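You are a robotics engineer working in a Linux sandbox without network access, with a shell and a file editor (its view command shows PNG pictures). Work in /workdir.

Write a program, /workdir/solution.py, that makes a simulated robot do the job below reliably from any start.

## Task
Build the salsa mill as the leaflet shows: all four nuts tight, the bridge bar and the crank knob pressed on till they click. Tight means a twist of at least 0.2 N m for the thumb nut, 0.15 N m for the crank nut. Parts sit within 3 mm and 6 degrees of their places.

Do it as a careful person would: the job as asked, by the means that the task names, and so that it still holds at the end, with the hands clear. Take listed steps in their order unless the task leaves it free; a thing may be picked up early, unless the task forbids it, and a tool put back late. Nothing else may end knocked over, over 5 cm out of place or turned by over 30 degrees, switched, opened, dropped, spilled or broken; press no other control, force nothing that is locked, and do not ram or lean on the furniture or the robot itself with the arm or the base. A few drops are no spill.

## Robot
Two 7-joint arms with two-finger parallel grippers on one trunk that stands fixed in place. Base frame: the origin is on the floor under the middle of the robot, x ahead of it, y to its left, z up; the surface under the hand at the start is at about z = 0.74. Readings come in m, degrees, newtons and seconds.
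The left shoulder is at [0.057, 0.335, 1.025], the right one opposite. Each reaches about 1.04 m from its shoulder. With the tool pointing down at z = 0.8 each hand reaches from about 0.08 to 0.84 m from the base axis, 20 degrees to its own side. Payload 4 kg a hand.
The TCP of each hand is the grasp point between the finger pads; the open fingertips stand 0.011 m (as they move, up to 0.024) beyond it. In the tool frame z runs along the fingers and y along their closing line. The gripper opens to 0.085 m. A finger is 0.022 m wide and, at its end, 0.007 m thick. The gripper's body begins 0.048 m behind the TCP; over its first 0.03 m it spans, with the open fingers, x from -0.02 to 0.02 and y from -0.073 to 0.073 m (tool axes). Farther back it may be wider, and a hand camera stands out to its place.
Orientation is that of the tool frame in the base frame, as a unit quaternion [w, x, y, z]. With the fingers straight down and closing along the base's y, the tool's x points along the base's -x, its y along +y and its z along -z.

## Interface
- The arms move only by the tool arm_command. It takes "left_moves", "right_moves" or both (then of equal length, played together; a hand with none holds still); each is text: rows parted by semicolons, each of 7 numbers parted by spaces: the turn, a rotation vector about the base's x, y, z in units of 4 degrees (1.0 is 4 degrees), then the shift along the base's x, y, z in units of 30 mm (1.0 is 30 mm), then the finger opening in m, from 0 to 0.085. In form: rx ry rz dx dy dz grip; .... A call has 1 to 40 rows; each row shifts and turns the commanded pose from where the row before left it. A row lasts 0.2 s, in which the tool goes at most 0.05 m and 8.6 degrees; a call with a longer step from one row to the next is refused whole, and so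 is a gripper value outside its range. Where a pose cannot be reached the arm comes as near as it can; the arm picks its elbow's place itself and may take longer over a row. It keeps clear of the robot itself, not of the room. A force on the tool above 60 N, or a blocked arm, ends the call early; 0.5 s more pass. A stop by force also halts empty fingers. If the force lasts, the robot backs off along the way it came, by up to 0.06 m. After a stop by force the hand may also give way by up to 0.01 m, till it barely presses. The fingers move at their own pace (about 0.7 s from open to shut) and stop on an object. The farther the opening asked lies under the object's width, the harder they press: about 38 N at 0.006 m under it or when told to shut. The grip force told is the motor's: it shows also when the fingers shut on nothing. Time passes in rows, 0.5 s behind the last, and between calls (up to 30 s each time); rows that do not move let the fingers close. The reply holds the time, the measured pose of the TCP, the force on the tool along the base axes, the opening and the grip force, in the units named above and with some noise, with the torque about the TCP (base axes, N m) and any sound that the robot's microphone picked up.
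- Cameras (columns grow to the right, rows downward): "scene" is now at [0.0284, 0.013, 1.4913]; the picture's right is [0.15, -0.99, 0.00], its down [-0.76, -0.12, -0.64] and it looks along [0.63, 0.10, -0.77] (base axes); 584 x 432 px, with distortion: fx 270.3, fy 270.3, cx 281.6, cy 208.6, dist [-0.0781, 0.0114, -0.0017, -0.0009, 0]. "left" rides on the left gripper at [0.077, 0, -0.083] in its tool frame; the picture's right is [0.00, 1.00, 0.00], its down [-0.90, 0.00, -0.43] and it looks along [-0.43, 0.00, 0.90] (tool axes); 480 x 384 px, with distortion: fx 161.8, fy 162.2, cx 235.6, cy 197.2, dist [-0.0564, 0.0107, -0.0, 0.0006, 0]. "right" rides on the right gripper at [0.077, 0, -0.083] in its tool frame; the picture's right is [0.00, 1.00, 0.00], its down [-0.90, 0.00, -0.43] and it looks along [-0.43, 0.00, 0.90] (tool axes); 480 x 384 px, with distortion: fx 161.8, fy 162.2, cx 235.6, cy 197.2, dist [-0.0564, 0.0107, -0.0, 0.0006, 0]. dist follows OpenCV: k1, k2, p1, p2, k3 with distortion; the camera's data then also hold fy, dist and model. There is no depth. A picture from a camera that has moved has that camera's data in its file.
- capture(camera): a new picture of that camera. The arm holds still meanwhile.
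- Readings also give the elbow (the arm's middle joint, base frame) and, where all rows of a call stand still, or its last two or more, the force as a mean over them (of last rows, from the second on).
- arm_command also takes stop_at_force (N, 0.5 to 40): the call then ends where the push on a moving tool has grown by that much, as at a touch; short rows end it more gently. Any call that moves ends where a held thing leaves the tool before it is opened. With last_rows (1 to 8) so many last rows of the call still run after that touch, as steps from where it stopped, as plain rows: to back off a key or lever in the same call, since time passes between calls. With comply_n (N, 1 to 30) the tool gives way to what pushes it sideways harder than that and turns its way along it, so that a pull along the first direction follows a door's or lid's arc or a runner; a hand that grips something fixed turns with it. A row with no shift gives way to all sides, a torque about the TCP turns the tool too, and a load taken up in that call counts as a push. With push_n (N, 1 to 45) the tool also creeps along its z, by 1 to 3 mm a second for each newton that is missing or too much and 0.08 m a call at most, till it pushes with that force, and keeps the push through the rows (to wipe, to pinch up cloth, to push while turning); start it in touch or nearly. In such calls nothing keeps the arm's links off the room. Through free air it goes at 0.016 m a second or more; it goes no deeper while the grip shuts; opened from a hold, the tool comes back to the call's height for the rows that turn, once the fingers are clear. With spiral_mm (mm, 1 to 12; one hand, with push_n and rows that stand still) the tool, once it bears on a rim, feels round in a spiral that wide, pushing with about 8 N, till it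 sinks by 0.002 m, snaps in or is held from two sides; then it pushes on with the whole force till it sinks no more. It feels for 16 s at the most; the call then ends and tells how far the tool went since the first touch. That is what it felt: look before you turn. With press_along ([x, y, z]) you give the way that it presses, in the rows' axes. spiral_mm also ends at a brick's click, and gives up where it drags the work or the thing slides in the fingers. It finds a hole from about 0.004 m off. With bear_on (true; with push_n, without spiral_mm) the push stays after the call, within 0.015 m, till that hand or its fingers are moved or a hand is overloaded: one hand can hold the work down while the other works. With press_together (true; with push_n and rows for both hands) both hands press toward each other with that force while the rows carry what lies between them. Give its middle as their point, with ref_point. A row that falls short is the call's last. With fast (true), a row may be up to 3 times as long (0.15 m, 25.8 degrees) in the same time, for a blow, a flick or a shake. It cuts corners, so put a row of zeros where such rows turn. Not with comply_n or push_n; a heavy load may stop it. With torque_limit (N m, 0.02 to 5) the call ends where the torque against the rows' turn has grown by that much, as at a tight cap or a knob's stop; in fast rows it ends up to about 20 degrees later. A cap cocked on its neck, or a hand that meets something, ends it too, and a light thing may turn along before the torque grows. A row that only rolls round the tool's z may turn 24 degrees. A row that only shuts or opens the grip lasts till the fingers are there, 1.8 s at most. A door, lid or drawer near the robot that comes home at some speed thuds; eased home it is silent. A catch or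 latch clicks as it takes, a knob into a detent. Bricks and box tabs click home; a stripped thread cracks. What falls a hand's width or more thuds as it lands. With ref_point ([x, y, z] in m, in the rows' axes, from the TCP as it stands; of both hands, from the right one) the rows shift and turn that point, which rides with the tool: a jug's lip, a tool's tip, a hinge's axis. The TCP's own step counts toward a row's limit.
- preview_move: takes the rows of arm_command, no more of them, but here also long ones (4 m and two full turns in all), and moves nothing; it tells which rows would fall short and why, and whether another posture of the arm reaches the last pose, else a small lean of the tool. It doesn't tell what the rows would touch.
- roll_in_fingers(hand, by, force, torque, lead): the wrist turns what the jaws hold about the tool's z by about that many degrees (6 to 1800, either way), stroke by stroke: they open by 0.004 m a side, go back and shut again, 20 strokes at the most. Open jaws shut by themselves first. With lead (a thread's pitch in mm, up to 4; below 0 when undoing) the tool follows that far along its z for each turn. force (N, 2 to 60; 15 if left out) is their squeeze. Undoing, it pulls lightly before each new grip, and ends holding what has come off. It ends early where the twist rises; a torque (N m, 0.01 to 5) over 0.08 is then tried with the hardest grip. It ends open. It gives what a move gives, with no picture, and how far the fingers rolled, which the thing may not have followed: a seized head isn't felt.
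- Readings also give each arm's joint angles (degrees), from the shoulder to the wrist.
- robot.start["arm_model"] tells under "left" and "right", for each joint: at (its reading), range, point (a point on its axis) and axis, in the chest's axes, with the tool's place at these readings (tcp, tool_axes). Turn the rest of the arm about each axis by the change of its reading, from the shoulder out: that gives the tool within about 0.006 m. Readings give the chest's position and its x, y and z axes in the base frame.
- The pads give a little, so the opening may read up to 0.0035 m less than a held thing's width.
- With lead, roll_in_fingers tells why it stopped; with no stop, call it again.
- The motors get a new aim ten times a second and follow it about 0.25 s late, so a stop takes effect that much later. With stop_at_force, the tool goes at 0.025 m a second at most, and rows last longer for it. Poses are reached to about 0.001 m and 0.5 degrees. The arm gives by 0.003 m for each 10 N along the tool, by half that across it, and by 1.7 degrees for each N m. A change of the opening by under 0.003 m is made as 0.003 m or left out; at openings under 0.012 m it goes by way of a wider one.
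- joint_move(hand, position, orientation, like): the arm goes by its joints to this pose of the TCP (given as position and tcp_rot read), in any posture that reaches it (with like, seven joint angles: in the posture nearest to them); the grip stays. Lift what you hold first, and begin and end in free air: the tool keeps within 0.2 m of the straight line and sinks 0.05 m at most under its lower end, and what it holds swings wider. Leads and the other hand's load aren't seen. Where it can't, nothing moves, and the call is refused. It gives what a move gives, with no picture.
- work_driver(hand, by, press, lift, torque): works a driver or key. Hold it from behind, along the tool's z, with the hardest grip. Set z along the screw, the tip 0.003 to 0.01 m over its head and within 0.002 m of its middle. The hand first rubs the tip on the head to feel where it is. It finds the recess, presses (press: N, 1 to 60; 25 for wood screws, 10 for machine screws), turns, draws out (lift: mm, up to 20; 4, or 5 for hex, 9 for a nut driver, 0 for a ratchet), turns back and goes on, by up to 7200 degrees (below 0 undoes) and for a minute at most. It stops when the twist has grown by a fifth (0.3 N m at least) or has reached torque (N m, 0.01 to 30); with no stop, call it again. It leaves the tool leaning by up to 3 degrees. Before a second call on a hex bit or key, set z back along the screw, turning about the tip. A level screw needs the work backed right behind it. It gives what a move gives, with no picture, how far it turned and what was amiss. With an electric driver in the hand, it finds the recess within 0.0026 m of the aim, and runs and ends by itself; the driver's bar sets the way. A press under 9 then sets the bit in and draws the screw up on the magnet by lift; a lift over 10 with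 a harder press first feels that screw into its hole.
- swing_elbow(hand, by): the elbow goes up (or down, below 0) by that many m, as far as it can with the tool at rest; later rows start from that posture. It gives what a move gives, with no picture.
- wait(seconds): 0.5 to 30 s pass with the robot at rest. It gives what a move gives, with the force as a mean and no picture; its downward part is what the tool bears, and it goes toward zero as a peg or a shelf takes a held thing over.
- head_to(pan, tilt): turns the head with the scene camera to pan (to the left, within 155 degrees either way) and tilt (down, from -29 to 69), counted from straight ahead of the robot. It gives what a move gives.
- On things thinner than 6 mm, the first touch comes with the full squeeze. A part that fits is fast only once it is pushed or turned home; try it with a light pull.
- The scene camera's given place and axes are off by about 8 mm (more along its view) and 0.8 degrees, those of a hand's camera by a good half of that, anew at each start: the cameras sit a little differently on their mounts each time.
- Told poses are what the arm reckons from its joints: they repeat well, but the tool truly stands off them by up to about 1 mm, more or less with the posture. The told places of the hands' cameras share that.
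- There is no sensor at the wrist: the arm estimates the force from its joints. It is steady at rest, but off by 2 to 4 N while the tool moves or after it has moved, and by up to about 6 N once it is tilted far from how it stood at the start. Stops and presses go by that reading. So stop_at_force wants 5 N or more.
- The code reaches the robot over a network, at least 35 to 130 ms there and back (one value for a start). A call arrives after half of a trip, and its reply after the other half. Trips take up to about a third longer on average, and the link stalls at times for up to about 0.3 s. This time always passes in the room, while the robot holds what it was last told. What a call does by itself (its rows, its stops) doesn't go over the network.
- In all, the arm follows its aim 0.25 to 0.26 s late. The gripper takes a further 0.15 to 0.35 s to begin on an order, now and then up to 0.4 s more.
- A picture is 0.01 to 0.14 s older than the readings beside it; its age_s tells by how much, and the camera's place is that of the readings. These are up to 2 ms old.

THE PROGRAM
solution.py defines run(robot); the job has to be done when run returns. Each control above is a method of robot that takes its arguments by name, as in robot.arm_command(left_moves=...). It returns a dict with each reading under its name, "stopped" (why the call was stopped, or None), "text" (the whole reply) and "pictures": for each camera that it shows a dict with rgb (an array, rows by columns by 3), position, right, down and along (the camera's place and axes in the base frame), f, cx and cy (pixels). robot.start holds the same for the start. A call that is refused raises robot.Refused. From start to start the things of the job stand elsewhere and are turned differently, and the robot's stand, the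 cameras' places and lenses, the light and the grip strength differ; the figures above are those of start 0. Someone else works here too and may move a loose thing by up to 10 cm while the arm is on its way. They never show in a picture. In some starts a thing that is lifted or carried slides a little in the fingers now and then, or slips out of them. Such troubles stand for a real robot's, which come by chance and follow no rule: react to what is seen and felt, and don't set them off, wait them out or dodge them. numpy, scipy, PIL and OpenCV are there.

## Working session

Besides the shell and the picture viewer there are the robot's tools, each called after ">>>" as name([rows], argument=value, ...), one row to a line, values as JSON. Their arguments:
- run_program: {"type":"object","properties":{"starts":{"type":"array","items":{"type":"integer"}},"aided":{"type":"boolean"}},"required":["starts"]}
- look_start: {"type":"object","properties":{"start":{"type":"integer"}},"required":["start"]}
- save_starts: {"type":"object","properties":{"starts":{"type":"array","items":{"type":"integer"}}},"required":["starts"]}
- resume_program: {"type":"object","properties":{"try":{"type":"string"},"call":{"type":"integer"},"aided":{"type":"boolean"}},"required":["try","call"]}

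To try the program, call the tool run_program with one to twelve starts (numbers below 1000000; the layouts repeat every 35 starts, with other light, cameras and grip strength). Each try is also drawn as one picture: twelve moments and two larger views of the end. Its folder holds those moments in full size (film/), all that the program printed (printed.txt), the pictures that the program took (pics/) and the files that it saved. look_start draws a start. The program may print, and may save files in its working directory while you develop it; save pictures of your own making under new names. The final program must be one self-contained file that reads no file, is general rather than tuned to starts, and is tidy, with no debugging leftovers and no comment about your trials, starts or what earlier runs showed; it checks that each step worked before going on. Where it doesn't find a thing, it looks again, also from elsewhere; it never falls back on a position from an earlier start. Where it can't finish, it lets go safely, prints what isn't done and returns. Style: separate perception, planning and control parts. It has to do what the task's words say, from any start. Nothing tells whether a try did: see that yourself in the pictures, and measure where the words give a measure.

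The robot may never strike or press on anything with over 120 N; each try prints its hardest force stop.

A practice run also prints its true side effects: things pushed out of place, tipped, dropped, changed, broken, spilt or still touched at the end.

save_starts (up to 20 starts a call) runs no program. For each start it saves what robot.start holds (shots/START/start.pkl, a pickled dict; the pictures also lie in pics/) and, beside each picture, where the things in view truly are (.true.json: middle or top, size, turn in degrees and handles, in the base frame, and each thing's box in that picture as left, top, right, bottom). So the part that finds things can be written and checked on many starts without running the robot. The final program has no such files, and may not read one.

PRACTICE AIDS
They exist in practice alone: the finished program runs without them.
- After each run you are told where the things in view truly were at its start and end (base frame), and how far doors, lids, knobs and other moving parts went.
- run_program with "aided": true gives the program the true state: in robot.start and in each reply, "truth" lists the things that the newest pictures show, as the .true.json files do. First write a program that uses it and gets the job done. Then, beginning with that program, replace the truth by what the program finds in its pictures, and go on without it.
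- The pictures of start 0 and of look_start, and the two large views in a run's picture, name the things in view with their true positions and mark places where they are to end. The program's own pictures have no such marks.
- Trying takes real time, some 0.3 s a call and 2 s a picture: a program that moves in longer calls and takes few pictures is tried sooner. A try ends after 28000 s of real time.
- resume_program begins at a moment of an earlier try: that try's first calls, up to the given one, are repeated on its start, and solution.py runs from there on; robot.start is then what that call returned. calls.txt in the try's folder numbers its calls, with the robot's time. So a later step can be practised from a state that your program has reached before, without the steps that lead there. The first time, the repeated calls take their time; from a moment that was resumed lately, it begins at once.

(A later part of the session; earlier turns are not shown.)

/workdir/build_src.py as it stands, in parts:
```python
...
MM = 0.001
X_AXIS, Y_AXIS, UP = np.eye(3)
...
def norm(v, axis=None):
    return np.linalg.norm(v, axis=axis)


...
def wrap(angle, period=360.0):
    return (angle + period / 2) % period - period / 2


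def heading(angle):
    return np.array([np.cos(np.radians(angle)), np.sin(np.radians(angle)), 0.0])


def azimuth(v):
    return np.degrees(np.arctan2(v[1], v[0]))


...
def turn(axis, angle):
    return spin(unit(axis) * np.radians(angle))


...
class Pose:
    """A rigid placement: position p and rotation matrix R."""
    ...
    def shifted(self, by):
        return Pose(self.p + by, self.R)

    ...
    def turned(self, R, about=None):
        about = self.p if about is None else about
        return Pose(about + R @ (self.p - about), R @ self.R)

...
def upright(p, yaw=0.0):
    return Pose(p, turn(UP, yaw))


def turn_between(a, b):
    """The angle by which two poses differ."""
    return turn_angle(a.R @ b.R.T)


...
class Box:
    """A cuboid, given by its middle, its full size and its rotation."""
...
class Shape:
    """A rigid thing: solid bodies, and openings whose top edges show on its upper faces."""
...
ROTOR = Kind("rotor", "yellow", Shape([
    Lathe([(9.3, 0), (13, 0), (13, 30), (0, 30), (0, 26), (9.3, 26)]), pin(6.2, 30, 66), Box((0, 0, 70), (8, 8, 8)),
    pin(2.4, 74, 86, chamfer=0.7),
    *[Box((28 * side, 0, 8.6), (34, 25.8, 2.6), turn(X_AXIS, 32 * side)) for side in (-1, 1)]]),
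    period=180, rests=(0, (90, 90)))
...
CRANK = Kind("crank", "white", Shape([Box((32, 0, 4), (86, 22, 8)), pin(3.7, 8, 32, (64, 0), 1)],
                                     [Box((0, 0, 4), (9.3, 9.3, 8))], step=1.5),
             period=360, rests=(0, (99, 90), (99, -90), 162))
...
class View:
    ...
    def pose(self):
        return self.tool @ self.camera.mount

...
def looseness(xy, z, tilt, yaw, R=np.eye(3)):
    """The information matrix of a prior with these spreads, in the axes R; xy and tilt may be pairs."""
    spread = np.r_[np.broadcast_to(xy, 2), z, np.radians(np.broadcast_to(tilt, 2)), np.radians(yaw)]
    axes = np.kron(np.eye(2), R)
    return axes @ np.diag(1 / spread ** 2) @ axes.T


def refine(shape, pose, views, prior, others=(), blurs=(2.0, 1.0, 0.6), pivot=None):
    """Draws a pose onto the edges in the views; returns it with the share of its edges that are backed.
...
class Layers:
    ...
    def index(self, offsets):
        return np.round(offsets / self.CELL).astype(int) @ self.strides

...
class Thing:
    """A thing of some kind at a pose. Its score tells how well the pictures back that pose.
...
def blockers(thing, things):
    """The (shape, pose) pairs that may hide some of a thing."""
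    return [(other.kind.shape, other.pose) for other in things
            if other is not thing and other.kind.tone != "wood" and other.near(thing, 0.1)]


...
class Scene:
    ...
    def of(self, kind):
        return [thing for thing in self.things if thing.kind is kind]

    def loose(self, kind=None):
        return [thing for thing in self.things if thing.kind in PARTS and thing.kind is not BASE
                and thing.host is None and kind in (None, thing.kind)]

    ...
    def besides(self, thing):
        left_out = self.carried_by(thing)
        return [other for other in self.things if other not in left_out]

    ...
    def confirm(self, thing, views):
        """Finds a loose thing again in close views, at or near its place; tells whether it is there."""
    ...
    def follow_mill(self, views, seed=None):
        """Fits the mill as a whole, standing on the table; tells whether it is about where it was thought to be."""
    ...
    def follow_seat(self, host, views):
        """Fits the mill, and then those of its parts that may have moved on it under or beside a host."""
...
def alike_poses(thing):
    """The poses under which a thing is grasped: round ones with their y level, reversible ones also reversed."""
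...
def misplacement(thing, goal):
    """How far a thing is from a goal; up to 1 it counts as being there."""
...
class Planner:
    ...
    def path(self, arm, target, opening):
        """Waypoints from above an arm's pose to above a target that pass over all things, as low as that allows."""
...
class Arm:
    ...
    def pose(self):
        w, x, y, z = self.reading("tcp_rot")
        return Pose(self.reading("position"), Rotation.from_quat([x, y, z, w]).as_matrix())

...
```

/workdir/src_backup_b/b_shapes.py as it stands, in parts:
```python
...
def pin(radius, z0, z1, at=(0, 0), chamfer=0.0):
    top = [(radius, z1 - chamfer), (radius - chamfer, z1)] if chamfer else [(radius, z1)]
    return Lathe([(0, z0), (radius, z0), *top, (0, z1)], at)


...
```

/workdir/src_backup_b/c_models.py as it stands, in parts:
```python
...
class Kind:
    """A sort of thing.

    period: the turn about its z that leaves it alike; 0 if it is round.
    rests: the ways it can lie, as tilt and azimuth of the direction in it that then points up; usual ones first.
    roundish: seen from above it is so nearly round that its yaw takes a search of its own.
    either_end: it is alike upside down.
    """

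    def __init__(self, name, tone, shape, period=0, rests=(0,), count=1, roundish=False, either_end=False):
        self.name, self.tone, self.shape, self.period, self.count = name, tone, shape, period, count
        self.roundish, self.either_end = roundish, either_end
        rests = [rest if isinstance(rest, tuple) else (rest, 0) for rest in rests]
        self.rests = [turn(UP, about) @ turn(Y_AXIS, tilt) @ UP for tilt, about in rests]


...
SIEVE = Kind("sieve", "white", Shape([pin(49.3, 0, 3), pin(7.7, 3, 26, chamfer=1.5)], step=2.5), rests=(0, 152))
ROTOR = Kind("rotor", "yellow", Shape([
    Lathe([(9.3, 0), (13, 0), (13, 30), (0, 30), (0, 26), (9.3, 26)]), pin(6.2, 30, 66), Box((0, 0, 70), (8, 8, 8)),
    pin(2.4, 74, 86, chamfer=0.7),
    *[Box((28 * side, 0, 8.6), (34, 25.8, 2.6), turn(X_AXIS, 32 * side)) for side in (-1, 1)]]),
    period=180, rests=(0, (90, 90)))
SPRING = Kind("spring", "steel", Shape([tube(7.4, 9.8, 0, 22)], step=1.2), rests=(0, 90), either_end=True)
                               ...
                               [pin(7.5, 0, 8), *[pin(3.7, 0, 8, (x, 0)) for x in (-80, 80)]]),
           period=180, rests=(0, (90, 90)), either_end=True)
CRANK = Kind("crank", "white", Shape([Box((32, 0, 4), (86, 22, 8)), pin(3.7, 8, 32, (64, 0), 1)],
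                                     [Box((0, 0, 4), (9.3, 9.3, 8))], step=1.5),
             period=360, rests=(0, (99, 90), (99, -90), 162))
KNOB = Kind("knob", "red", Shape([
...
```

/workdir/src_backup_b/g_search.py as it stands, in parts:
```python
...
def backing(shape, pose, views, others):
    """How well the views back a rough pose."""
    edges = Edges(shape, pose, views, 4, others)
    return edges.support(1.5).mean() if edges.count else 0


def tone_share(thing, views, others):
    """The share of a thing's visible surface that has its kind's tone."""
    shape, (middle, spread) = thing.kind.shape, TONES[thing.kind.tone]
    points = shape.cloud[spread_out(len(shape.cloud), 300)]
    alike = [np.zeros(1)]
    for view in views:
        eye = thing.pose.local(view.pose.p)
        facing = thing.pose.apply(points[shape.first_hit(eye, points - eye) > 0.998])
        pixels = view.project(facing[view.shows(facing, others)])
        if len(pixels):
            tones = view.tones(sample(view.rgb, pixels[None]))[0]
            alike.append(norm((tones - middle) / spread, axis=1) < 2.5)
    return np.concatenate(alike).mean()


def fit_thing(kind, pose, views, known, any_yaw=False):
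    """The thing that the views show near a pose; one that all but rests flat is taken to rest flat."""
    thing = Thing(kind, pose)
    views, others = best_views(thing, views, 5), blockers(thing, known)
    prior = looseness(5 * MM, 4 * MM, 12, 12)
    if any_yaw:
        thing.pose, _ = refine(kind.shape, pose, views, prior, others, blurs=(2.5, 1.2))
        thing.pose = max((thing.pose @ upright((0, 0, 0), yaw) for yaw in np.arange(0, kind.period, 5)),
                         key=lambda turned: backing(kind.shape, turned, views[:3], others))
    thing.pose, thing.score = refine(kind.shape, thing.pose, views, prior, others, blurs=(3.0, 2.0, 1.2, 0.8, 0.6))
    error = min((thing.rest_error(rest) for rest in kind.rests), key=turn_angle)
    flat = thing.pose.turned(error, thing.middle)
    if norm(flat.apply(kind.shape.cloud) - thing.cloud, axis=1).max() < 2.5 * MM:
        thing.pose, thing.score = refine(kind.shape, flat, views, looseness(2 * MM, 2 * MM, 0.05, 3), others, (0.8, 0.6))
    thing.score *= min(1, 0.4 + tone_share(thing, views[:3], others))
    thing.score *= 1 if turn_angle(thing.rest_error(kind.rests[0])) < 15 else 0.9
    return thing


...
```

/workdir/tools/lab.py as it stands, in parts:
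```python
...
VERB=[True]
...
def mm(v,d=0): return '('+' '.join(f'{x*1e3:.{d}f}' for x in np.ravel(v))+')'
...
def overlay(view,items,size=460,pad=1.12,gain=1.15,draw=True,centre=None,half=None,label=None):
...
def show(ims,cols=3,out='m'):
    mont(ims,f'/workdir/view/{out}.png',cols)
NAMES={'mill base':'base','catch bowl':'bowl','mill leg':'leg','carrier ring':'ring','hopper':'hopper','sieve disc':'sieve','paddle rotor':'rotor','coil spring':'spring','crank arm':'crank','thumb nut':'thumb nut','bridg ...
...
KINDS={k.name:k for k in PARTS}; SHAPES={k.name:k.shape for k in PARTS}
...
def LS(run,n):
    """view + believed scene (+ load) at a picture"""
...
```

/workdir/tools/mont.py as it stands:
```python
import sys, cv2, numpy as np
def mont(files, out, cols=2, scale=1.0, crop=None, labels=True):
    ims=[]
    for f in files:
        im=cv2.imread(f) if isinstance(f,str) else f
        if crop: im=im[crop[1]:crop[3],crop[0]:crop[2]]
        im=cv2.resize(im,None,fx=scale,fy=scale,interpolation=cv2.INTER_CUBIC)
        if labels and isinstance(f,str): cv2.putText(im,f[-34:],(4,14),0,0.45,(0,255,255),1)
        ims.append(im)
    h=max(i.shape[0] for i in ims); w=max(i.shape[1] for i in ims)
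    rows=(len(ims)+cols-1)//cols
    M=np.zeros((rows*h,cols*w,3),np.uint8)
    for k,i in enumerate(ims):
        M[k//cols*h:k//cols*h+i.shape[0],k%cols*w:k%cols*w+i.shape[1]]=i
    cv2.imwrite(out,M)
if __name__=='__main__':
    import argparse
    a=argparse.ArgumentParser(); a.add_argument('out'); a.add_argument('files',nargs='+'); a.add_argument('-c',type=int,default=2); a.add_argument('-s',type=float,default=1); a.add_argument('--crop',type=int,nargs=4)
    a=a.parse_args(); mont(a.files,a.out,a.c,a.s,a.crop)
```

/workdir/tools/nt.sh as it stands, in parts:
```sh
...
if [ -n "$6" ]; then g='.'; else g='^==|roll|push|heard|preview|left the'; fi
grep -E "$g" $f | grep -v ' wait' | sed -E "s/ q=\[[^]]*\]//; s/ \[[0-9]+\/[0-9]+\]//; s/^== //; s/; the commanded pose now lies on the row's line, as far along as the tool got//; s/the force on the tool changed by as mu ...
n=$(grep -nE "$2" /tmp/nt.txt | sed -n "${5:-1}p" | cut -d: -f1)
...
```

```bash
cd /workdir; f=runs/021_start11/trace.txt; awk '/^#(84[5-9]|85[0-4]|87[2-9]|88[0-8]|90[9]|91[0-9]|92[0-2]) /' $f | sed -E 's/ q=\[[^]]*\]//; s/t=[0-9]+ //' | cut -c1-260
```

```text
#845 l arm_26 stop=12 p=(543.8 98.3 960.7) F=[0.1, 2.1, -1.3] Tz=-0.14 w=41.6 
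#846 l roll1 by=720 lead=1.0 torq=0.26 p=(543.9 98.8 959.3) F=[0.3, 0.7, -0.1] Tz=-0.1 w=41.2 ['fingers rolled: 720.0', 'strokes: 5']
#847 l arm_26 stop=12 p=(544.3 98.5 961.9) F=[-1.7, 0.1, -1.4] Tz=-0.14 w=41.2 
#848 l roll1 by=720 lead=1.0 torq=0.26 p=(546.7 98.6 962.1) F=[-1.7, 1.5, -0.7] Tz=-0.22 w=41.2 ['fingers rolled: 178.0', 'strokes: 4', 'stopped: the twist at the wrist rose to the torque asked for']
#849 l arm_10 stop=12 p=(545.3 98.2 961.6) F=[-0.5, 1.1, 0.4] Tz=-0.15 w=41.2 
#850 l roll1 by=720 lead=1.0 torq=0.26 p=(545.8 98.7 962.0) F=[-1.0, -0.6, -1.3] Tz=-0.06 w=41.2 ['fingers rolled: 2.0', 'strokes: 2', 'stopped: the twist at the wrist rose to the torque asked for']
#851 l arm_1  p=(545.8 98.7 962.0) F=[-1.0, -0.6, -1.3] Tz=-0.06 w=38.0 
#852 l arm_9 stop=20 p=(546.0 99.2 1001.6) F=[-2.1, 1.2, -3.5] Tz=-0.2 w=38.4 
#853 r arm_1  p=(546.7 25.1 950.6) F=[2.0, -0.1, 0.0] Tz=0.39 w=34.8 
#854 r arm_10 stop=20 p=(548.3 -7.2 973.4) F=[0.4, -1.2, -0.3] Tz=0.18 w=34.8 
#872 l arm_4 stop=12 p=(543.6 99.8 970.0) F=[-0.5, 1.7, -0.9] Tz=-0.16 w=38.4 
#873 l arm_3 stop=12 p=(544.7 99.4 961.6) F=[-1.1, 0.7, 0.2] Tz=-0.25 w=38.4 
#874 l wait1 seco=0.5 p=(544.7 99.4 961.9) F=[-1.1, 0.7, 0.2] Tz=-0.26 w=38.4 
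#875 pic l
#876 l arm_1  p=(544.7 99.3 961.9) F=[-1.3, 0.5, 1.0] Tz=-0.24 w=27.6 
#877 l arm_17 push=20 bear=True p=(545.6 100.1 955.8) F=[-2.4, 1.8, 18.7] Tz=-0.44 w=27.2 
#878 r arm_2  p=(538.6 25.3 952.3) F=[9.0, 0.3, 0.1] Tz=0.45 w=10.0 
#879 l arm_17 push=20 torq=0.12 p=(546.4 99.5 954.3) F=[-4.6, 2.0, 0.0] Tz=-0.3 w=27.2 ['stopped in row 8 (left hand): the torque grew by the amount asked; the commanded pose is now the measured one']
#880 l arm_1  p=(547.3 99.8 954.3) F=[-2.2, 1.7, 0.1] Tz=-0.23 w=38.0 
#881 l wait1 seco=0.5 p=(547.2 99.8 954.5) F=[-2.1, 1.7, 0.1] Tz=-0.23 w=38.0 
#882 pic l
#883 l arm_8 stop=12 p=(543.6 100.0 962.6) F=[-1.1, 0.6, -1.8] Tz=-0.25 w=38.0 
#884 l roll1 by=720 lead=1.0 torq=0.26 p=(545.1 100.1 962.7) F=[-1.3, 0.9, -1.8] Tz=-0.21 w=42.0 ['fingers rolled: 11.0', 'strokes: 2', 'stopped: the twist at the wrist rose to the torque asked for']
#885 l arm_1  p=(545.1 100.1 962.7) F=[-1.4, 0.9, -1.7] Tz=-0.21 w=38.0 
#886 l arm_10 stop=20 p=(544.7 100.6 1002.5) F=[-0.7, 2.4, -1.8] Tz=-0.18 w=38.0 
#887 r arm_1  p=(534.5 26.8 952.1) F=[1.4, -0.5, 0.0] Tz=0.37 w=35.2 
#888 r arm_10 stop=20 p=(529.7 -5.9 975.6) F=[2.6, -1.1, -0.3] Tz=0.47 w=35.2 
#909 pic l
#910 l arm_1  p=(545.2 98.1 962.2) F=[-0.8, -0.5, -0.7] Tz=-0.02 w=27.9 
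#911 l arm_17 push=20 bear=True p=(546.5 100.2 954.5) F=[-2.8, 5.5, 19.8] Tz=-0.76 w=27.2 
#912 r arm_2  p=(534.6 25.8 951.9) F=[10.9, 0.7, 0.0] Tz=0.17 w=11.6 
#913 l arm_17 push=20 torq=0.12 p=(546.9 99.5 954.5) F=[-2.5, 1.6, 0.8] Tz=-0.2 w=27.6 ['stopped in row 8 (left hand): the torque grew by the amount asked; the commanded pose is now the measured one']
#914 l arm_1  p=(546.9 99.5 954.4) F=[-1.8, 0.5, 0.1] Tz=-0.16 w=38.0 
#915 l wait1 seco=0.5 p=(546.9 99.5 954.6) F=[-1.8, 0.5, 0.1] Tz=-0.16 w=38.0 
#916 pic l
#917 l arm_8 stop=12 p=(545.4 98.1 961.3) F=[-0.6, 2.0, -1.6] Tz=-0.23 w=38.0 
#918 l roll1 by=720 lead=1.0 torq=0.26 p=(545.8 97.9 962.1) F=[-1.2, 0.5, -0.1] Tz=-0.28 w=42.0 ['fingers rolled: 9.0', 'strokes: 2', 'stopped: the twist at the wrist rose to the torque asked for']
#919 l arm_1  p=(545.8 97.9 962.1) F=[-1.2, 0.5, -0.1] Tz=-0.29 w=38.0 
#920 l arm_9 stop=20 p=(546.2 98.4 1002.5) F=[0.0, 0.5, -2.8] Tz=-0.22 w=38.0 
#921 r arm_1  p=(528.7 27.4 951.8) F=[1.1, -0.8, 0.1] Tz=0.24 w=35.2 
#922 r arm_10 stop=20 p=(522.1 -4.8 975.1) F=[0.1, 0.3, -0.8] Tz=0.0 w=35.2 
```

```bash
cd /workdir; for s in 11 13 18 2; do echo start $s; grep -A6 'by=-300' runs/021_start$s/trace.txt | grep roll | sed -E 's/ q=\[[^]]*\]//; s/t=[0-9]+ //; s/ F=\[[^]]*\]//; s/lead=[-0-9.]+ //; s/stopped: the twist at the wrist rose to the torque asked for/ROSE/' | cut -c1-200; done; for s in 11 13 2; do echo start $s; grep -B1 -A2 'bear=True' runs/021_start$s/trace.txt | grep '^#' | sed -E 's/ q=\[[^]]*\]//; s/t=[0-9]+ //' | awk '{for(i=1;i<=NF;i++) if ($i ~ /^Tz=/) printf "%s ", $i; if (match($0,/in row [0-9]+/)) printf "%s", substr($0,RSTART,RLENGTH); if (NR%4==0) print ""}'; done
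```

```text
start 11
#976 l roll1 by=-300 torq=0.7 p=(542.4 98.3 962.6) Tz=-0.13 w=41.2 ['fingers rolled: -300.0', 'strokes: 3']
#979 l roll1 by=720 torq=0.26 p=(545.9 98.1 963.1) Tz=-0.15 w=40.8 ['fingers rolled: 251.0', 'strokes: 7', 'ROSE']
#981 l roll1 by=720 torq=0.26 p=(545.1 99.5 961.2) Tz=-0.07 w=41.6 ['fingers rolled: 2.0', 'strokes: 2', 'ROSE']
#1108 l roll1 by=-300 torq=0.7 p=(542.2 99.0 963.5) Tz=-0.22 w=41.2 ['fingers rolled: -300.0', 'strokes: 3']
#1111 l roll1 by=720 torq=0.26 p=(546.0 97.9 961.8) Tz=-0.26 w=41.2 ['fingers rolled: 282.0', 'strokes: 7', 'ROSE']
#1113 l roll1 by=720 torq=0.26 p=(545.0 99.0 961.4) Tz=0.02 w=41.6 ['fingers rolled: 2.0', 'strokes: 2', 'ROSE']
start 13
#916 r roll1 by=-300 torq=0.7 p=(566.7 63.8 961.8) Tz=-0.28 w=41.7 ['fingers rolled: -300.0', 'strokes: 3']
#919 r roll1 by=720 torq=0.26 p=(567.1 63.8 959.5) Tz=-0.29 w=41.7 ['fingers rolled: 286.0', 'strokes: 4', 'ROSE']
#921 r roll1 by=720 torq=0.26 p=(567.4 63.4 961.5) Tz=-0.12 w=41.1 ['fingers rolled: 1.0', 'strokes: 2', 'ROSE']
#997 r roll1 by=-300 torq=0.7 p=(567.3 63.2 961.4) Tz=-0.21 w=41.1 ['fingers rolled: -300.0', 'strokes: 3']
#1000 r roll1 by=720 torq=0.26 p=(564.0 64.6 960.0) Tz=-0.13 w=41.1 ['fingers rolled: 332.0', 'strokes: 5', 'ROSE']
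#1002 r roll1 by=720 torq=0.26 p=(564.0 66.4 960.0) Tz=-0.34 w=41.7 ['fingers rolled: 2.0', 'strokes: 2', 'ROSE']
start 18
#790 l roll1 by=-300 torq=0.7 p=(567.0 21.2 961.6) Tz=-0.12 w=41.3 ['fingers rolled: -300.0', 'strokes: 3']
#793 l roll1 by=720 torq=0.26 p=(568.1 19.9 962.2) Tz=-0.25 w=41.3 ['fingers rolled: 270.0', 'strokes: 4', 'ROSE']
#795 l roll1 by=720 torq=0.26 p=(566.6 21.3 961.5) Tz=-0.16 w=41.6 ['fingers rolled: 1.0', 'strokes: 2', 'ROSE']
#819 l roll1 by=-300 torq=0.7 p=(565.4 20.4 962.9) Tz=-0.18 w=41.6 ['fingers rolled: -300.0', 'strokes: 3']
#822 l roll1 by=720 torq=0.26 p=(566.9 20.5 961.0) Tz=-0.14 w=41.6 ['fingers rolled: 283.0', 'strokes: 4', 'ROSE']
#824 l roll1 by=720 torq=0.26 p=(566.8 20.2 961.7) Tz=-0.1 w=42.0 ['fingers rolled: 8.0', 'strokes: 2', 'ROSE']
start 2
#749 r roll1 by=-300 torq=0.7 p=(441.5 91.1 964.2) Tz=0.0 w=41.3 ['fingers rolled: -300.0', 'strokes: 3']
#752 r roll1 by=720 torq=0.26 p=(440.0 91.8 961.4) Tz=-0.04 w=41.3 ['fingers rolled: 296.0', 'strokes: 4', 'ROSE']
#754 r roll1 by=720 torq=0.26 p=(441.5 91.7 962.1) Tz=-0.08 w=41.3 ['fingers rolled: 2.0', 'strokes: 2', 'ROSE']
#812 r roll1 by=-300 torq=0.7 p=(441.9 91.6 964.0) Tz=0.0 w=41.3 ['fingers rolled: -300.0', 'strokes: 3']
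#815 r roll1 by=720 torq=0.26 p=(441.2 92.0 962.3) Tz=0.04 w=41.3 ['fingers rolled: 286.0', 'strokes: 4', 'ROSE']
#817 r roll1 by=720 torq=0.26 p=(441.7 91.9 962.1) Tz=0.08 w=41.3 ['fingers rolled: 11.0', 'strokes: 2', 'ROSE']
start 11
Tz=-0.24 Tz=-0.44 Tz=0.45 Tz=-0.3 in row 8
Tz=-0.02 Tz=-0.76 Tz=0.17 Tz=-0.2 in row 8
Tz=-0.04 Tz=-0.51 Tz=0.25 Tz=-0.08 in row 8
Tz=-0.21 Tz=-0.29 Tz=0.26 Tz=-0.26 in row 8
Tz=-0.1 Tz=-0.09 Tz=0.22 Tz=-0.04 in row 7
Tz=0.02 Tz=-0.13 Tz=0.4 Tz=-0.06 in row 8
Tz=-0.07 Tz=-0.34 Tz=0.49 Tz=-0.05 in row 8
Tz=-0.09 Tz=-0.46 Tz=0.39 Tz=-0.21 in row 8
Tz=0.02 Tz=-0.6 Tz=0.22 Tz=-0.13 in row 9
start 13
Tz=-0.17 Tz=-0.32 Tz=0.38 Tz=-0.21 in row 8
Tz=-0.16 Tz=-0.2 Tz=0.1 Tz=-0.14 in row 12
Tz=-0.11 Tz=-0.15 in row 7Tz=0.03 Tz=-0.33 in row 8
Tz=-0.03 Tz=-0.22 Tz=0.08 Tz=-0.24 in row 8
Tz=-0.24 Tz=-0.8 Tz=-0.02 in row 2Tz=-0.11 in row 8
start 2
Tz=0.14 Tz=-0.07 Tz=-0.17 Tz=0.08 in row 7
Tz=0.04 Tz=0.02 Tz=-0.41 Tz=-0.1 in row 13
Tz=0.07 Tz=0.02 Tz=-0.31 Tz=-0.1 in row 12
```

```bash
cd /workdir; export OMP_NUM_THREADS=1; grep -E '^== #(7[12][0-9]|73[0-9]) ' runs/021_start2/trace.txt | cut -c1-140; cat > /tmp/rot.py <<'E'
import sys; sys.path.insert(0,'/workdir/tools')
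from lab import *
VERB[0]=False
run=sys.argv[1]; ns=list(map(int,sys.argv[2:]))
V=[LS(run,n)[0] for n in ns]; v,S,L=LS(run,ns[-1]); T={t['name']:t for t in v.truth}
S.follow_mill(V); r=S.of(ROTOR)[0]; print('true',T['paddle rotor']['yaw'],'est before',r.pose.yaw)
for a in range(-22,23,4):
    p,s=refine(r.kind.shape,r.pose.turned(turn(UP,a)),V,looseness(0.6*MM,0.01*MM,0.01,3),blockers(r,S.things),(2.5,1.5,1,0.6),pivot=np.zeros(3))
    print(a,round(p.yaw,1),round(s,2),end=' | ')
show([overlay(x,[(r.kind.shape,r.pose)]+blockers(r,S.things),500,1.3,draw=d) for x in V for d in (False,True)],4)
E
ls runs/021_start2/v | grep -E '07[23]' | tr '\n' ' '; python3 /tmp/rot.py 021_start2 733 736
```

```text
== #723 [3728/82] X reseat -7.5 c-7 r-14 rel7 n42 f20 -> c-11 r-10 rel-1 n95 f21
== #736 [3839/83]   mill 0.63 (-0.0 0.5 0.3) 0.3 (441.9 91.2 741.2)
== #736 [3840/83]   part rotor 0.44 (0.2 -0.1 0.0) -5.6 0.0
== #736 [3840/83]   part crank 0.7 (-0.3 0.2 0.0) -4.4 0.0
== #736 [3840/83] nut 0.72 (0.1 -0.1 -0.9)
== #736 [3840/83] X true c-12 r-20 rel8 n60 f20
== #736 [3840/83] X skew 3.0
0723.pkl 0733.pkl 0736.pkl true -117.0 est before 67.89474141893095
-22 42.4 0.42 | -18 48.2 0.42 | -14 59.8 0.47 | -10 61.4 0.47 | -6 61.8 0.45 | -2 62.0 0.45 | 2 70.3 0.45 | 6 71.3 0.45 | 10 72.6 0.44 | 14 82.8 0.47 | 18 83.7 0.44 | 22 89.0 0.42 | 
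```

View /workdir/view/m.png

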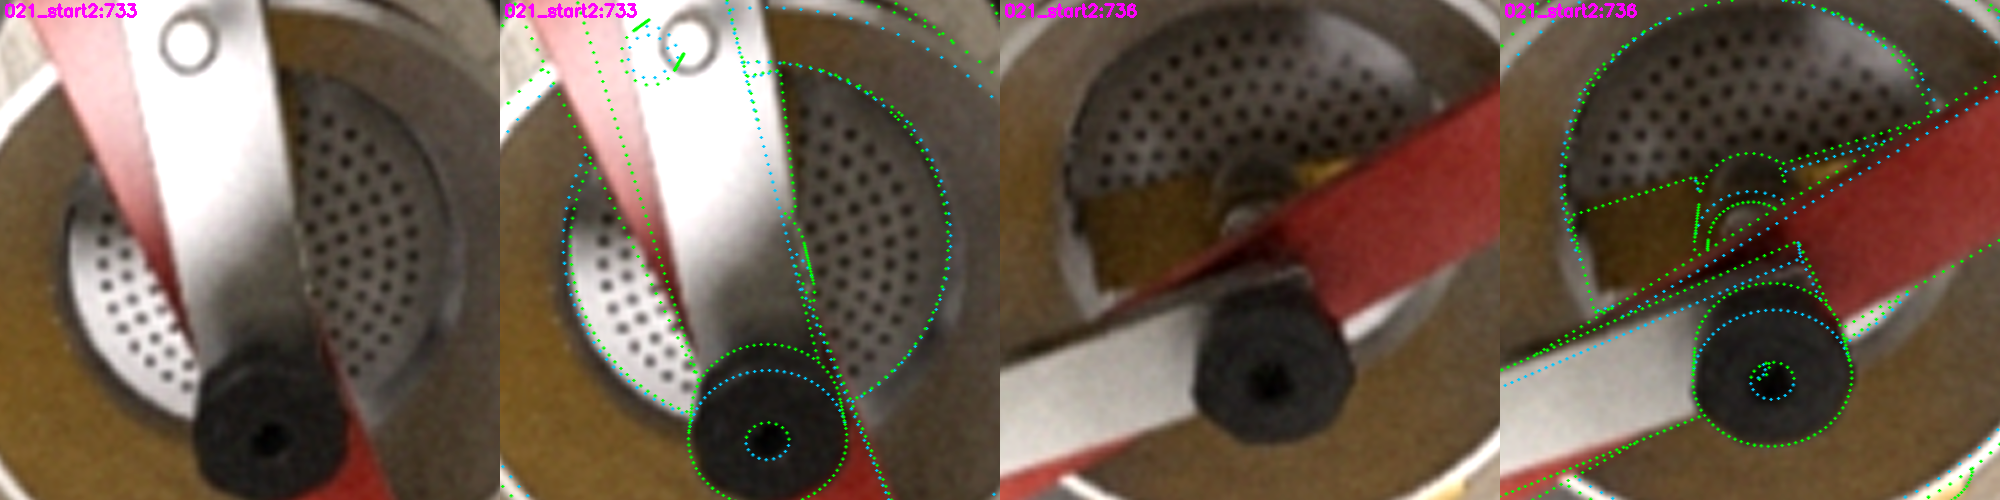

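```bash
cd /workdir; export OMP_NUM_THREADS=1; cat > /tmp/sk.py <<'E'
import sys,re; sys.path.insert(0,'/workdir/tools')
from lab import *
VERB[0]=False
PAD=Shape([Box((28 * side, 0, 8.6), (34, 25.8, 2.6), turn(X_AXIS, 32 * side)) for side in (-1, 1)],step=1.2)
for run in sorted(glob.glob('/workdir/runs/021_*')+glob.glob('/workdir/runs/020_*')):
    name=os.path.basename(run); t=open(run+'/trace.txt').read().split('\n')
    pics=sorted(int(f[-8:-4]) for f in glob.glob(run+'/v/*.pkl'))
    for i,l in enumerate(t):
        m=re.match(r'== #(\d+) .* nut ',l)
        if m and 'part crank' in t[i-1]:
            n=int(m[1]); ns=[p for p in pics if p<=n][-2:]
            V=[LS(name,k)[0] for k in ns]; v,S,L=LS(name,ns[-1]); T={t['name']:t for t in v.truth}
            c=S.of(CRANK)[0]; r=c.host; S.follow_seat(r,V); old=wrap(c.pose.yaw-r.pose.yaw,90)
            sq=r.pose.yaw+old; out=[]
            for shape,oth in ((r.kind.shape,blockers(r,S.things)),(PAD,blockers(r,S.things))):
                fits=[refine(shape,upright(r.pose.p,sq+a),V,looseness(0.3*MM,0.01*MM,0.01,2),oth,(1.5,1,0.6),pivot=np.zeros(3)) for a in (-8,-4,0,4,8)]
                fits.sort(key=lambda f:-f[1]); p,s=fits[0]
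                rv=max([f[1] for f in fits if abs(wrap(f[0].yaw-p.yaw))>3]+[0])
                out.append(f'{wrap(c.pose.yaw-p.yaw,90):5.1f} ({s:.2f} vs {rv:.2f})')
            side=[round(abs(wrap(azimuth(x.pose.p-r.pose.p)-r.pose.yaw,180))) for x in V]
            print(name,n,'true',round(wrap(T['crank arm']['yaw']-T['paddle rotor']['yaw'],90)),f'old {old:5.1f}',*out,side)
E
python3 /tmp/sk.py
```

```text
020_start1 706 true 1 old   2.2   3.1 (0.61 vs 0.46)   2.4 (0.61 vs 0.43) [44, 35]
020_start1 846 true 7 old   7.4   7.4 (0.68 vs 0.53)   7.1 (0.68 vs 0.46) [78, 20]
020_start18 843 true -2 old  -1.0  -0.7 (0.66 vs 0.52)  -1.4 (0.69 vs 0.48) [25, 76]
020_start18 873 true 5 old   2.1   6.7 (0.68 vs 0.67)   6.6 (0.61 vs 0.58) [7, 74]
020_start3 698 true 1 old   0.0  -4.2 (0.48 vs 0.48)  -4.3 (0.46 vs 0.45) [26, 54]
020_start3 838 true 7 old  17.7  12.4 (0.45 vs 0.40)  12.9 (0.40 vs 0.31) [60, 38]
020_start5 764 true 0 old   1.6   1.8 (0.55 vs 0.41)   2.0 (0.62 vs 0.36) [42, 38]
020_start5 904 true 7 old   7.3   7.8 (0.69 vs 0.48)   7.3 (0.70 vs 0.42) [76, 22]
020_start6 753 true 1 old   2.4   2.8 (0.62 vs 0.38)   2.7 (0.67 vs 0.33) [48, 34]
020_start6 783 true 2 old   1.6   1.4 (0.64 vs 0.37)   1.5 (0.67 vs 0.30) [72, 27]
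021_start11 829 true 0 old   2.2   2.7 (0.57 vs 0.45)   2.4 (0.63 vs 0.41) [31, 49]
021_start11 861 true 8 old   8.6   8.5 (0.67 vs 0.54)   8.4 (0.64 vs 0.46) [59, 40]
021_start11 895 true 8 old   7.6   7.5 (0.67 vs 0.47)   7.5 (0.65 vs 0.39) [64, 36]
021_start11 929 true 8 old   8.6   8.4 (0.67 vs 0.50)   8.0 (0.67 vs 0.43) [70, 30]
021_start11 963 true 7 old   8.4   8.3 (0.67 vs 0.49)   8.3 (0.70 vs 0.39) [75, 25]
021_start11 993 true 7 old   8.3   8.0 (0.71 vs 0.52)   8.1 (0.72 vs 0.42) [75, 24]
021_start11 1027 true 7 old   8.3   8.4 (0.71 vs 0.47)   8.2 (0.71 vs 0.32) [81, 18]
021_start11 1061 true 8 old   7.8   7.5 (0.75 vs 0.49)   7.8 (0.76 vs 0.37) [85, 15]
021_start11 1095 true 7 old   7.7   7.3 (0.69 vs 0.44)   7.4 (0.72 vs 0.41) [48, 31]
021_start11 1124 true 8 old   8.6   8.4 (0.72 vs 0.50)   8.4 (0.74 vs 0.42) [88, 7]
021_start11 1158 true 8 old   8.0   8.4 (0.64 vs 0.48)   8.2 (0.72 vs 0.46) [81, 1]
021_start11 1192 true 7 old   7.5   7.4 (0.67 vs 0.49)   7.6 (0.66 vs 0.43) [56, 42]
021_start11 1226 true 7 old   7.6   7.9 (0.70 vs 0.54)   7.6 (0.73 vs 0.52) [70, 10]
021_start13 838 true 0 old   1.4   2.4 (0.57 vs 0.55)   2.1 (0.53 vs 0.49) [47, 35]
021_start13 869 true 7 old   7.3   7.3 (0.66 vs 0.54)   7.2 (0.72 vs 0.56) [3, 80]
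021_start13 903 true 1 old   1.3   1.2 (0.54 vs 0.46)   1.2 (0.64 vs 0.45) [44, 36]
021_start13 933 true 6 old   7.1   6.7 (0.60 vs 0.48)   6.8 (0.62 vs 0.44) [21, 79]
021_start13 967 true 3 old   2.4   1.7 (0.57 vs 0.52)   2.8 (0.62 vs 0.53) [41, 38]
021_start13 1013 true 8 old   8.6   8.5 (0.67 vs 0.50)   8.5 (0.66 vs 0.43) [15, 85]
021_start13 1047 true 7 old   8.0   8.0 (0.58 vs 0.46)   8.3 (0.62 vs 0.42) [28, 53]
021_start13 1081 true 7 old   7.8   7.5 (0.68 vs 0.53)   7.6 (0.74 vs 0.55) [19, 82]
021_start13 1115 true 7 old   6.7   6.9 (0.61 vs 0.48)   6.5 (0.62 vs 0.49) [21, 59]
021_start18 747 true 2 old   3.5   3.5 (0.67 vs 0.47)   3.0 (0.67 vs 0.40) [23, 75]
021_start18 777 true 0 old   0.9   1.5 (0.66 vs 0.52)   0.6 (0.64 vs 0.00) [1, 82]
021_start18 806 true 1 old   0.8   1.5 (0.66 vs 0.54)   1.6 (0.63 vs 0.45) [23, 76]
021_start18 835 true 0 old   0.6   0.3 (0.66 vs 0.50)   0.3 (0.63 vs 0.39) [30, 70]
021_start2 671 true -1 old  -0.9  -0.4 (0.55 vs 0.00)  -0.6 (0.63 vs 0.00) [2, 82]
021_start2 702 true 7 old   7.5   7.1 (0.58 vs 0.40)   7.0 (0.57 vs 0.41) [64, 37]
021_start2 736 true 8 old   3.0   9.0 (0.46 vs 0.41)   9.2 (0.46 vs 0.38) [4, 74]
021_start2 765 true 7 old   9.0   8.4 (0.53 vs 0.41)   8.6 (0.53 vs 0.32) [42, 64]
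021_start2 799 true 1 old   2.8   2.9 (0.55 vs 0.41)   2.7 (0.53 vs 0.32) [42, 61]
021_start2 828 true 8 old   7.8   7.7 (0.55 vs 0.41)   7.6 (0.53 vs 0.35) [38, 66]
021_start2 864 true 1 old   0.4  -0.6 (0.46 vs 0.45)   0.9 (0.51 vs 0.46) [19, 61]
```

```bash
cd /workdir; export OMP_NUM_THREADS=1; sed -n 1,20p src/c_models.py; cat > /tmp/e1.py <<'E'
import sys; sys.path.insert(0,'tools'); from ed import sub
sub('c_models.py','''    either_end: it is alike upside down.
''','''    either_end: it is alike upside down.
    slender: its sides look the same when it is slid along its x.
''')
sub('c_models.py','''count=1, roundish=False, either_end=False):''','''count=1, roundish=False, either_end=False,
                 slender=False):''')
sub('c_models.py','''        self.roundish, self.either_end = roundish, either_end
''','''        self.roundish, self.either_end, self.slender = roundish, either_end, slender
''')
sub('c_models.py','''rests=(0, (90, 90)), either_end=True)
CRANK''','''rests=(0, (90, 90)), either_end=True, slender=True)
CRANK''')
sub('c_models.py','''(99, -90), 162))''','''(99, -90), 162), slender=True)''')
sub('c_models.py','''ROTOR = Kind("rotor", "yellow", Shape([''','''PADDLES = Shape([Box((28 * side, 0, 8.6), (34, 25.8, 2.6), turn(X_AXIS, 32 * side)) for side in (-1, 1)], step=1.2)
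ROTOR = Kind("rotor", "yellow", Shape([''')
sub('c_models.py','''    pin(2.4, 74, 86, chamfer=0.7),
    *[Box((28 * side, 0, 8.6), (34, 25.8, 2.6), turn(X_AXIS, 32 * side)) for side in (-1, 1)]]),
    period=180, rests=(0, (90, 90)))''','''    pin(2.4, 74, 86, chamfer=0.7), *PADDLES.bodies]), period=180, rests=(0, (90, 90)))''')
sub('g_search.py','''def tone_share(''','''def slid_to_fit(shape, pose, views, others):
    """A pose, slid along its x to where the views back the ends and holes of a slender shape as well as its sides."""
    return max((pose @ Pose(X_AXIS * shift * MM) for shift in range(-24, 25, 2)),
               key=lambda slid: backing(shape, slid, views, others))


def tone_share(''')
sub('g_search.py','''    thing.pose, thing.score = refine(kind.shape, thing.pose, views, prior, others, blurs=(3.0''','''    if kind.slender:
        thing.pose, _ = refine(kind.shape, pose, views, looseness(5 * MM, MM, 0.5, 12), others, blurs=(3, 2, 1.2))
        thing.pose = slid_to_fit(kind.shape, thing.pose, views[:3], others)
    thing.pose, thing.score = refine(kind.shape, thing.pose, views, prior, others, blurs=(3.0''')
E
python3 /tmp/e1.py; grep -n "class Shape" -A22 src/b_shapes.py
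cat > /tmp/sl.py <<'E'
import sys,re,time; sys.path.insert(0,'/workdir/tools')
from lab import *
VERB[0]=False
for run in sorted(glob.glob('/workdir/runs/021_*')+glob.glob('/workdir/runs/020_*')):
    name=os.path.basename(run); t=open(run+'/trace.txt').read().split('\n')
    pics=sorted(int(f[-8:-4]) for f in glob.glob(run+'/v/*.pkl')); k=0
    for i,l in enumerate(t):
        m=re.match(r'== #(\d+) .* find (bar|crank) \d',l)
        if m and 'inspected' in t[i+1]:
            n=int(m[1]); ns=[p for p in pics if p<=n][-2:]; K=KINDS[m[2]]
            V=[LS(name,k)[0] for k in ns]; v,S,L=LS(name,ns[-1]); T={NAMES.get(t['name']):t for t in v.truth}
            if m[2] not in T: continue
            c=S.of(K)[0]; out=[]
            for sl in (False,True):
              K.slender=sl; o=[]
              for d in (0,-11,17):
                f=fit_thing(K,c.pose@Pose([d*MM,0,0]),V,S.besides(c)); o.append(f"{norm((f.middle-T[m[2]]['centre'])[:2])*1e3:4.1f}/{f.score:.2f}")
              out.append(' '.join(o))
            print(name,n,m[2],' || '.join(out))
E
python3 /tmp/sl.py
```

```text
# ======================================================================================
# The things of the job
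# ======================================================================================

TABLE_Z, BOARD_Z = 0.740, 0.752
ROD_CIRCLE = 80
RODS = [tuple(ROD_CIRCLE * heading(angle)[:2]) for angle in (90, 210, 330)]

# Tones (brightness, redness, yellowness; see View.tones) with their spreads.
TONES = {"table": ((0, 0, 0), (0.22, 0.07, 0.09)), "wood": ((0.7, 0.23, 0.41), (0.25, 0.07, 0.09)),
         "red": ((0.2, 0.9, 0.28), (0.5, 0.25, 0.18)), "white": ((1.0, 0.01, 0.02), (0.35, 0.08, 0.1)),
         "steel": ((0.5, 0.04, 0.06), (0.35, 0.08, 0.12)), "black": ((-0.5, 0.05, 0.08), (0.25, 0.13, 0.2)),
         "brown": ((0.35, 0.28, 0.45), (0.3, 0.07, 0.1)), "yellow": ((0.35, 0.26, 1.2), (0.5, 0.1, 0.3)),
         "brass": ((0.35, 0.23, 0.82), (0.5, 0.1, 0.2))}


class Kind:
    """A sort of thing.
132:class Shape:
133-    """A rigid thing: solid bodies, and openings whose top edges show on its upper faces."""
134-
135-    def __init__(self, bodies, openings=(), step=2.0):
136-        self.bodies, self.step = list(bodies), step * MM
137-        edges = [edge for body in self.bodies for edge in body.creases(self.step)]
138-        for opening in openings:
139-            edges += [(p, t, np.tile(UP, (len(p), 1)), np.tile(UP, (len(p), 1)))
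140-                      for p, t, n1, n2 in opening.creases(self.step * 0.6)
141-                      if len(p) and max(n1[0, 2], n2[0, 2]) > 0.9]
142-        self.points, self.tangents, self.normals_1, self.normals_2 = map(np.vstack, zip(*edges))
143-        self.cloud = np.vstack([body.surface(max(self.step, 4 * MM)) for body in self.bodies])
144-        self.middle = (self.cloud.min(0) + self.cloud.max(0)) / 2
145-        self.radius = norm(self.cloud - self.middle, axis=1).max()
146-
147-    def first_hit(self, eye, rays):
148-        hits = np.full(len(rays), np.inf)
149-        near = norm(np.cross(unit(rays), self.middle - eye), axis=1) < self.radius + MM
150-        if near.any():
151-            hits[near] = np.min([body.first_hit(eye, rays[near]) for body in self.bodies], axis=0)
152-        return hits
153-
154-    def edges(self, eye):
020_start1 595 bar  0.3/0.78 12.5/0.61 14.5/0.62 ||  0.3/0.78  0.3/0.78  0.3/0.78
020_start1 645 crank  0.5/0.77  5.8/0.57 16.6/0.41 ||  0.5/0.77  0.5/0.77  0.5/0.77
020_start18 615 bar  1.1/0.78 11.0/0.55 14.5/0.61 ||  1.1/0.78  1.1/0.78  1.1/0.78
020_start18 780 crank  1.0/0.69  8.4/0.51 19.4/0.40 ||  1.0/0.69  1.0/0.69  1.0/0.69
020_start3 580 bar  0.8/0.85 12.1/0.60 14.3/0.64 ||  0.8/0.85  0.8/0.84  0.8/0.85
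020_start3 637 crank  0.5/0.75  5.9/0.54 16.4/0.43 ||  0.5/0.75  0.5/0.75  0.5/0.75
020_start5 641 bar  0.2/0.78 12.4/0.55 16.2/0.66 ||  0.2/0.78  0.2/0.77  0.2/0.77
020_start5 699 crank  0.6/0.64  8.3/0.59 17.8/0.59 ||  0.6/0.64  0.6/0.64  0.6/0.64
020_start6 645 bar  0.2/0.78 12.5/0.56 14.6/0.63 ||  0.2/0.78  0.2/0.78  0.2/0.78
020_start6 692 crank  0.2/0.64  7.2/0.66 18.3/0.53 ||  0.2/0.64  0.2/0.64  0.2/0.64
021_start11 653 bar  0.5/0.82 10.3/0.58 14.0/0.69 ||  0.5/0.82  0.5/0.82  0.5/0.82
021_start11 703 crank  0.7/0.76  6.5/0.59 21.2/0.37 ||  0.7/0.76  0.7/0.76  0.7/0.76
021_start12 655 bar 12.1/0.69 20.8/0.63  6.6/0.69 ||  0.2/0.81  0.2/0.81  0.2/0.81
021_start12 730 bar 13.1/0.61 22.8/0.60  0.5/0.84 ||  0.5/0.84  0.5/0.84  0.5/0.84
021_start12 803 bar 11.3/0.64 19.8/0.63  0.6/0.82 ||  0.6/0.82  0.6/0.82  0.6/0.82
021_start12 809 bar 11.6/0.63 17.2/0.54  0.5/0.82 ||  0.5/0.82  0.5/0.82  0.5/0.82
021_start12 815 bar 11.4/0.63 20.7/0.62  0.5/0.83 ||  0.5/0.83  0.5/0.83  0.5/0.83
021_start12 821 bar 11.5/0.65 18.8/0.53  0.5/0.82 ||  0.5/0.82  0.5/0.82  0.5/0.82
021_start12 827 bar 11.7/0.63 20.4/0.62  0.7/0.82 ||  0.7/0.82  0.7/0.82  0.7/0.82
021_start12 833 bar 11.6/0.64 19.8/0.59  0.5/0.82 ||  0.5/0.82  0.5/0.82  0.5/0.82
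021_start12 839 bar 11.5/0.64 18.9/0.53  0.5/0.82 ||  0.5/0.82  0.5/0.82  0.5/0.82
021_start12 845 bar 11.1/0.64 19.2/0.53  0.5/0.81 ||  0.5/0.81  0.5/0.81  0.5/0.81
021_start12 851 bar 12.4/0.59 19.4/0.64  0.5/0.82 ||  0.5/0.82  0.5/0.82  0.5/0.82
021_start12 924 bar 12.4/0.62 25.9/0.58  0.4/0.83 ||  0.4/0.83  0.4/0.83  0.4/0.83
021_start13 710 bar  0.3/0.80 11.1/0.58 16.7/0.64 ||  0.3/0.80  0.3/0.80  0.3/0.80
021_start13 759 crank  0.3/0.74  3.4/0.63 15.4/0.46 ||  0.3/0.74  0.3/0.74  0.3/0.74
021_start18 633 bar  1.2/0.76 12.4/0.61 14.3/0.62 ||  1.2/0.76  1.2/0.76  1.2/0.76
021_start18 689 crank  1.2/0.64  8.6/0.49 19.0/0.36 ||  1.2/0.64  1.2/0.64  1.2/0.64
021_start2 556 bar  0.5/0.76 11.4/0.56 14.6/0.65 ||  0.5/0.76  0.5/0.76  0.5/0.76
021_start2 608 crank  0.1/0.68 12.0/0.47 17.5/0.50 ||  0.1/0.68  0.1/0.68  0.1/0.68
```

```bash
cd /workdir; export OMP_NUM_THREADS=1; cat > /tmp/pt.py <<'E'
import sys,re,time,collections; sys.path.insert(0,'/workdir/tools')
from lab import *
VERB[0]=False
part=int(sys.argv[1]); rng=np.random.default_rng(part); res=collections.defaultdict(lambda:[0,0]); t0=time.time()
for run in sorted(glob.glob('/workdir/runs/021_*')+glob.glob('/workdir/runs/020_*'))[part::2]:
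    name=os.path.basename(run); t=open(run+'/trace.txt').read().split('\n')
    pics=sorted(int(f[-8:-4]) for f in glob.glob(run+'/v/*.pkl')); seen=collections.Counter()
    for i,l in enumerate(t):
        m=re.match(r'== #(\d+) .* find ([a-z ]+) \d',l)
        if m and 'inspected' in t[i+1] and seen[m[2]]<1:
            seen[m[2]]+=1
            n=int(m[1]); ns=[p for p in pics if p<=n][-2:]; K=KINDS[m[2]]
            V=[LS(name,k)[0] for k in ns]
            for rep in range(2):
                v,S,L=LS(name,ns[-1]); p=np.array(list(map(float,re.search(r'\(([-\d ]+)\)',t[i+1][t[i+1].index('inspected'):])[1].split())))*MM
                if not S.loose(K): break
                c=min(S.loose(K),key=lambda c:norm(c.pose.p-p))
                if not S.confirm(c,V): break
                ref=Thing(K,c.pose); d=heading(rng.uniform(0,360))*rng.uniform(6,(14,30)[rep])*MM; a=rng.uniform(-1,1)*(5,30)[rep]
                c.pose=c.pose.turned(turn(UP,a),c.middle).shifted(d)
                ok=S.confirm(c,V); err=misplacement(c,ref.pose) if not K.either_end else min(misplacement(c,p) for p in alike_poses(ref))
                res[m[2]][0]+=1
                if not ok or err>0.6:
                    res[m[2]][1]+=1; print(name,n,m[2],'moved',mm(d),round(a),'ok' if ok else 'LOST',mm(c.middle-ref.middle,1),round(turn_between(c.pose,ref.pose)),flush=True)
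print(dict(res),time.time()-t0)
E
(timeout 560 python3 /tmp/pt.py 0 > /tmp/pt0.txt 2>&1 &) ; timeout 560 python3 /tmp/pt.py 1 > /tmp/pt1.txt 2>&1; sleep 15; cat /tmp/pt0.txt /tmp/pt1.txt | cut -c1-330
```

```text
020_start1 283 thumb nut moved (-3 9 0) -5 ok (-0.1 7.9 -4.5) 12
020_start1 283 thumb nut moved (16 16 0) 9 LOST (15.7 15.6 0.0) 9
020_start1 448 hopper moved (-7 -6 0) 5 ok (-1.4 -1.2 0.3) 3
020_start1 680 crank nut moved (-6 4 0) -4 LOST (-6.3 4.3 0.0) 4
020_start1 680 crank nut moved (-12 -6 0) 10 LOST (-11.5 -6.4 0.0) 10
020_start18 542 rotor moved (11 3 0) 1 ok (1.3 2.3 0.8) 4
020_start18 542 rotor moved (23 4 0) -29 ok (2.6 4.2 1.7) 9
020_start5 168 leg moved (-7 -10 0) 12 ok (122.4 37.8 -9.6) 75
020_start5 463 hopper moved (7 -7 0) -2 ok (0.0 0.0 0.1) 48
020_start5 500 sieve moved (9 -9 0) 2 ok (1.3 -0.0 3.8) 8
020_start5 500 sieve moved (27 -7 0) 15 ok (1.3 -0.0 3.8) 8
020_start5 699 crank moved (11 -1 0) -2 ok (0.6 -0.3 -2.3) 179
021_start13 637 rotor moved (-3 -8 0) -3 ok (-1.0 -1.1 1.0) 3
021_start13 674 spring moved (7 -3 0) 0 ok (1.6 -1.6 -0.8) 11
021_start13 674 spring moved (10 1 0) 23 ok (17.1 95.5 25.2) 72
020_start3 427 hopper moved (-2 10 0) 28 ok (0.0 -0.0 0.1) 4
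020_start3 503 rotor moved (10 3 0) 0 ok (3.6 1.6 -0.0) 5
020_start3 672 crank nut moved (-5 -26 0) -13 LOST (-4.9 -25.6 0.0) 13
020_start6 535 sieve moved (7 -8 0) 3 ok (1.2 -0.1 3.7) 9
020_start6 535 sieve moved (-10 16 0) -18 ok (1.2 -0.1 3.7) 8
020_start6 574 rotor moved (8 -0 0) -2 ok (1.8 -1.3 -0.4) 4
021_start18 467 hopper moved (6 8 0) -4 ok (0.9 1.7 0.2) 3
{'bowl': [8, 0], 'leg': [8, 0], 'ring': [8, 0], 'thumb nut': [8, 0], 'hopper': [8, 2], 'sieve': [8, 2], 'rotor': [8, 2], 'spring': [8, 0], 'bar': [8, 0], 'crank': [6, 0], 'crank nut': [6, 1], 'knob': [6, 0]} 106.16491675376892
```

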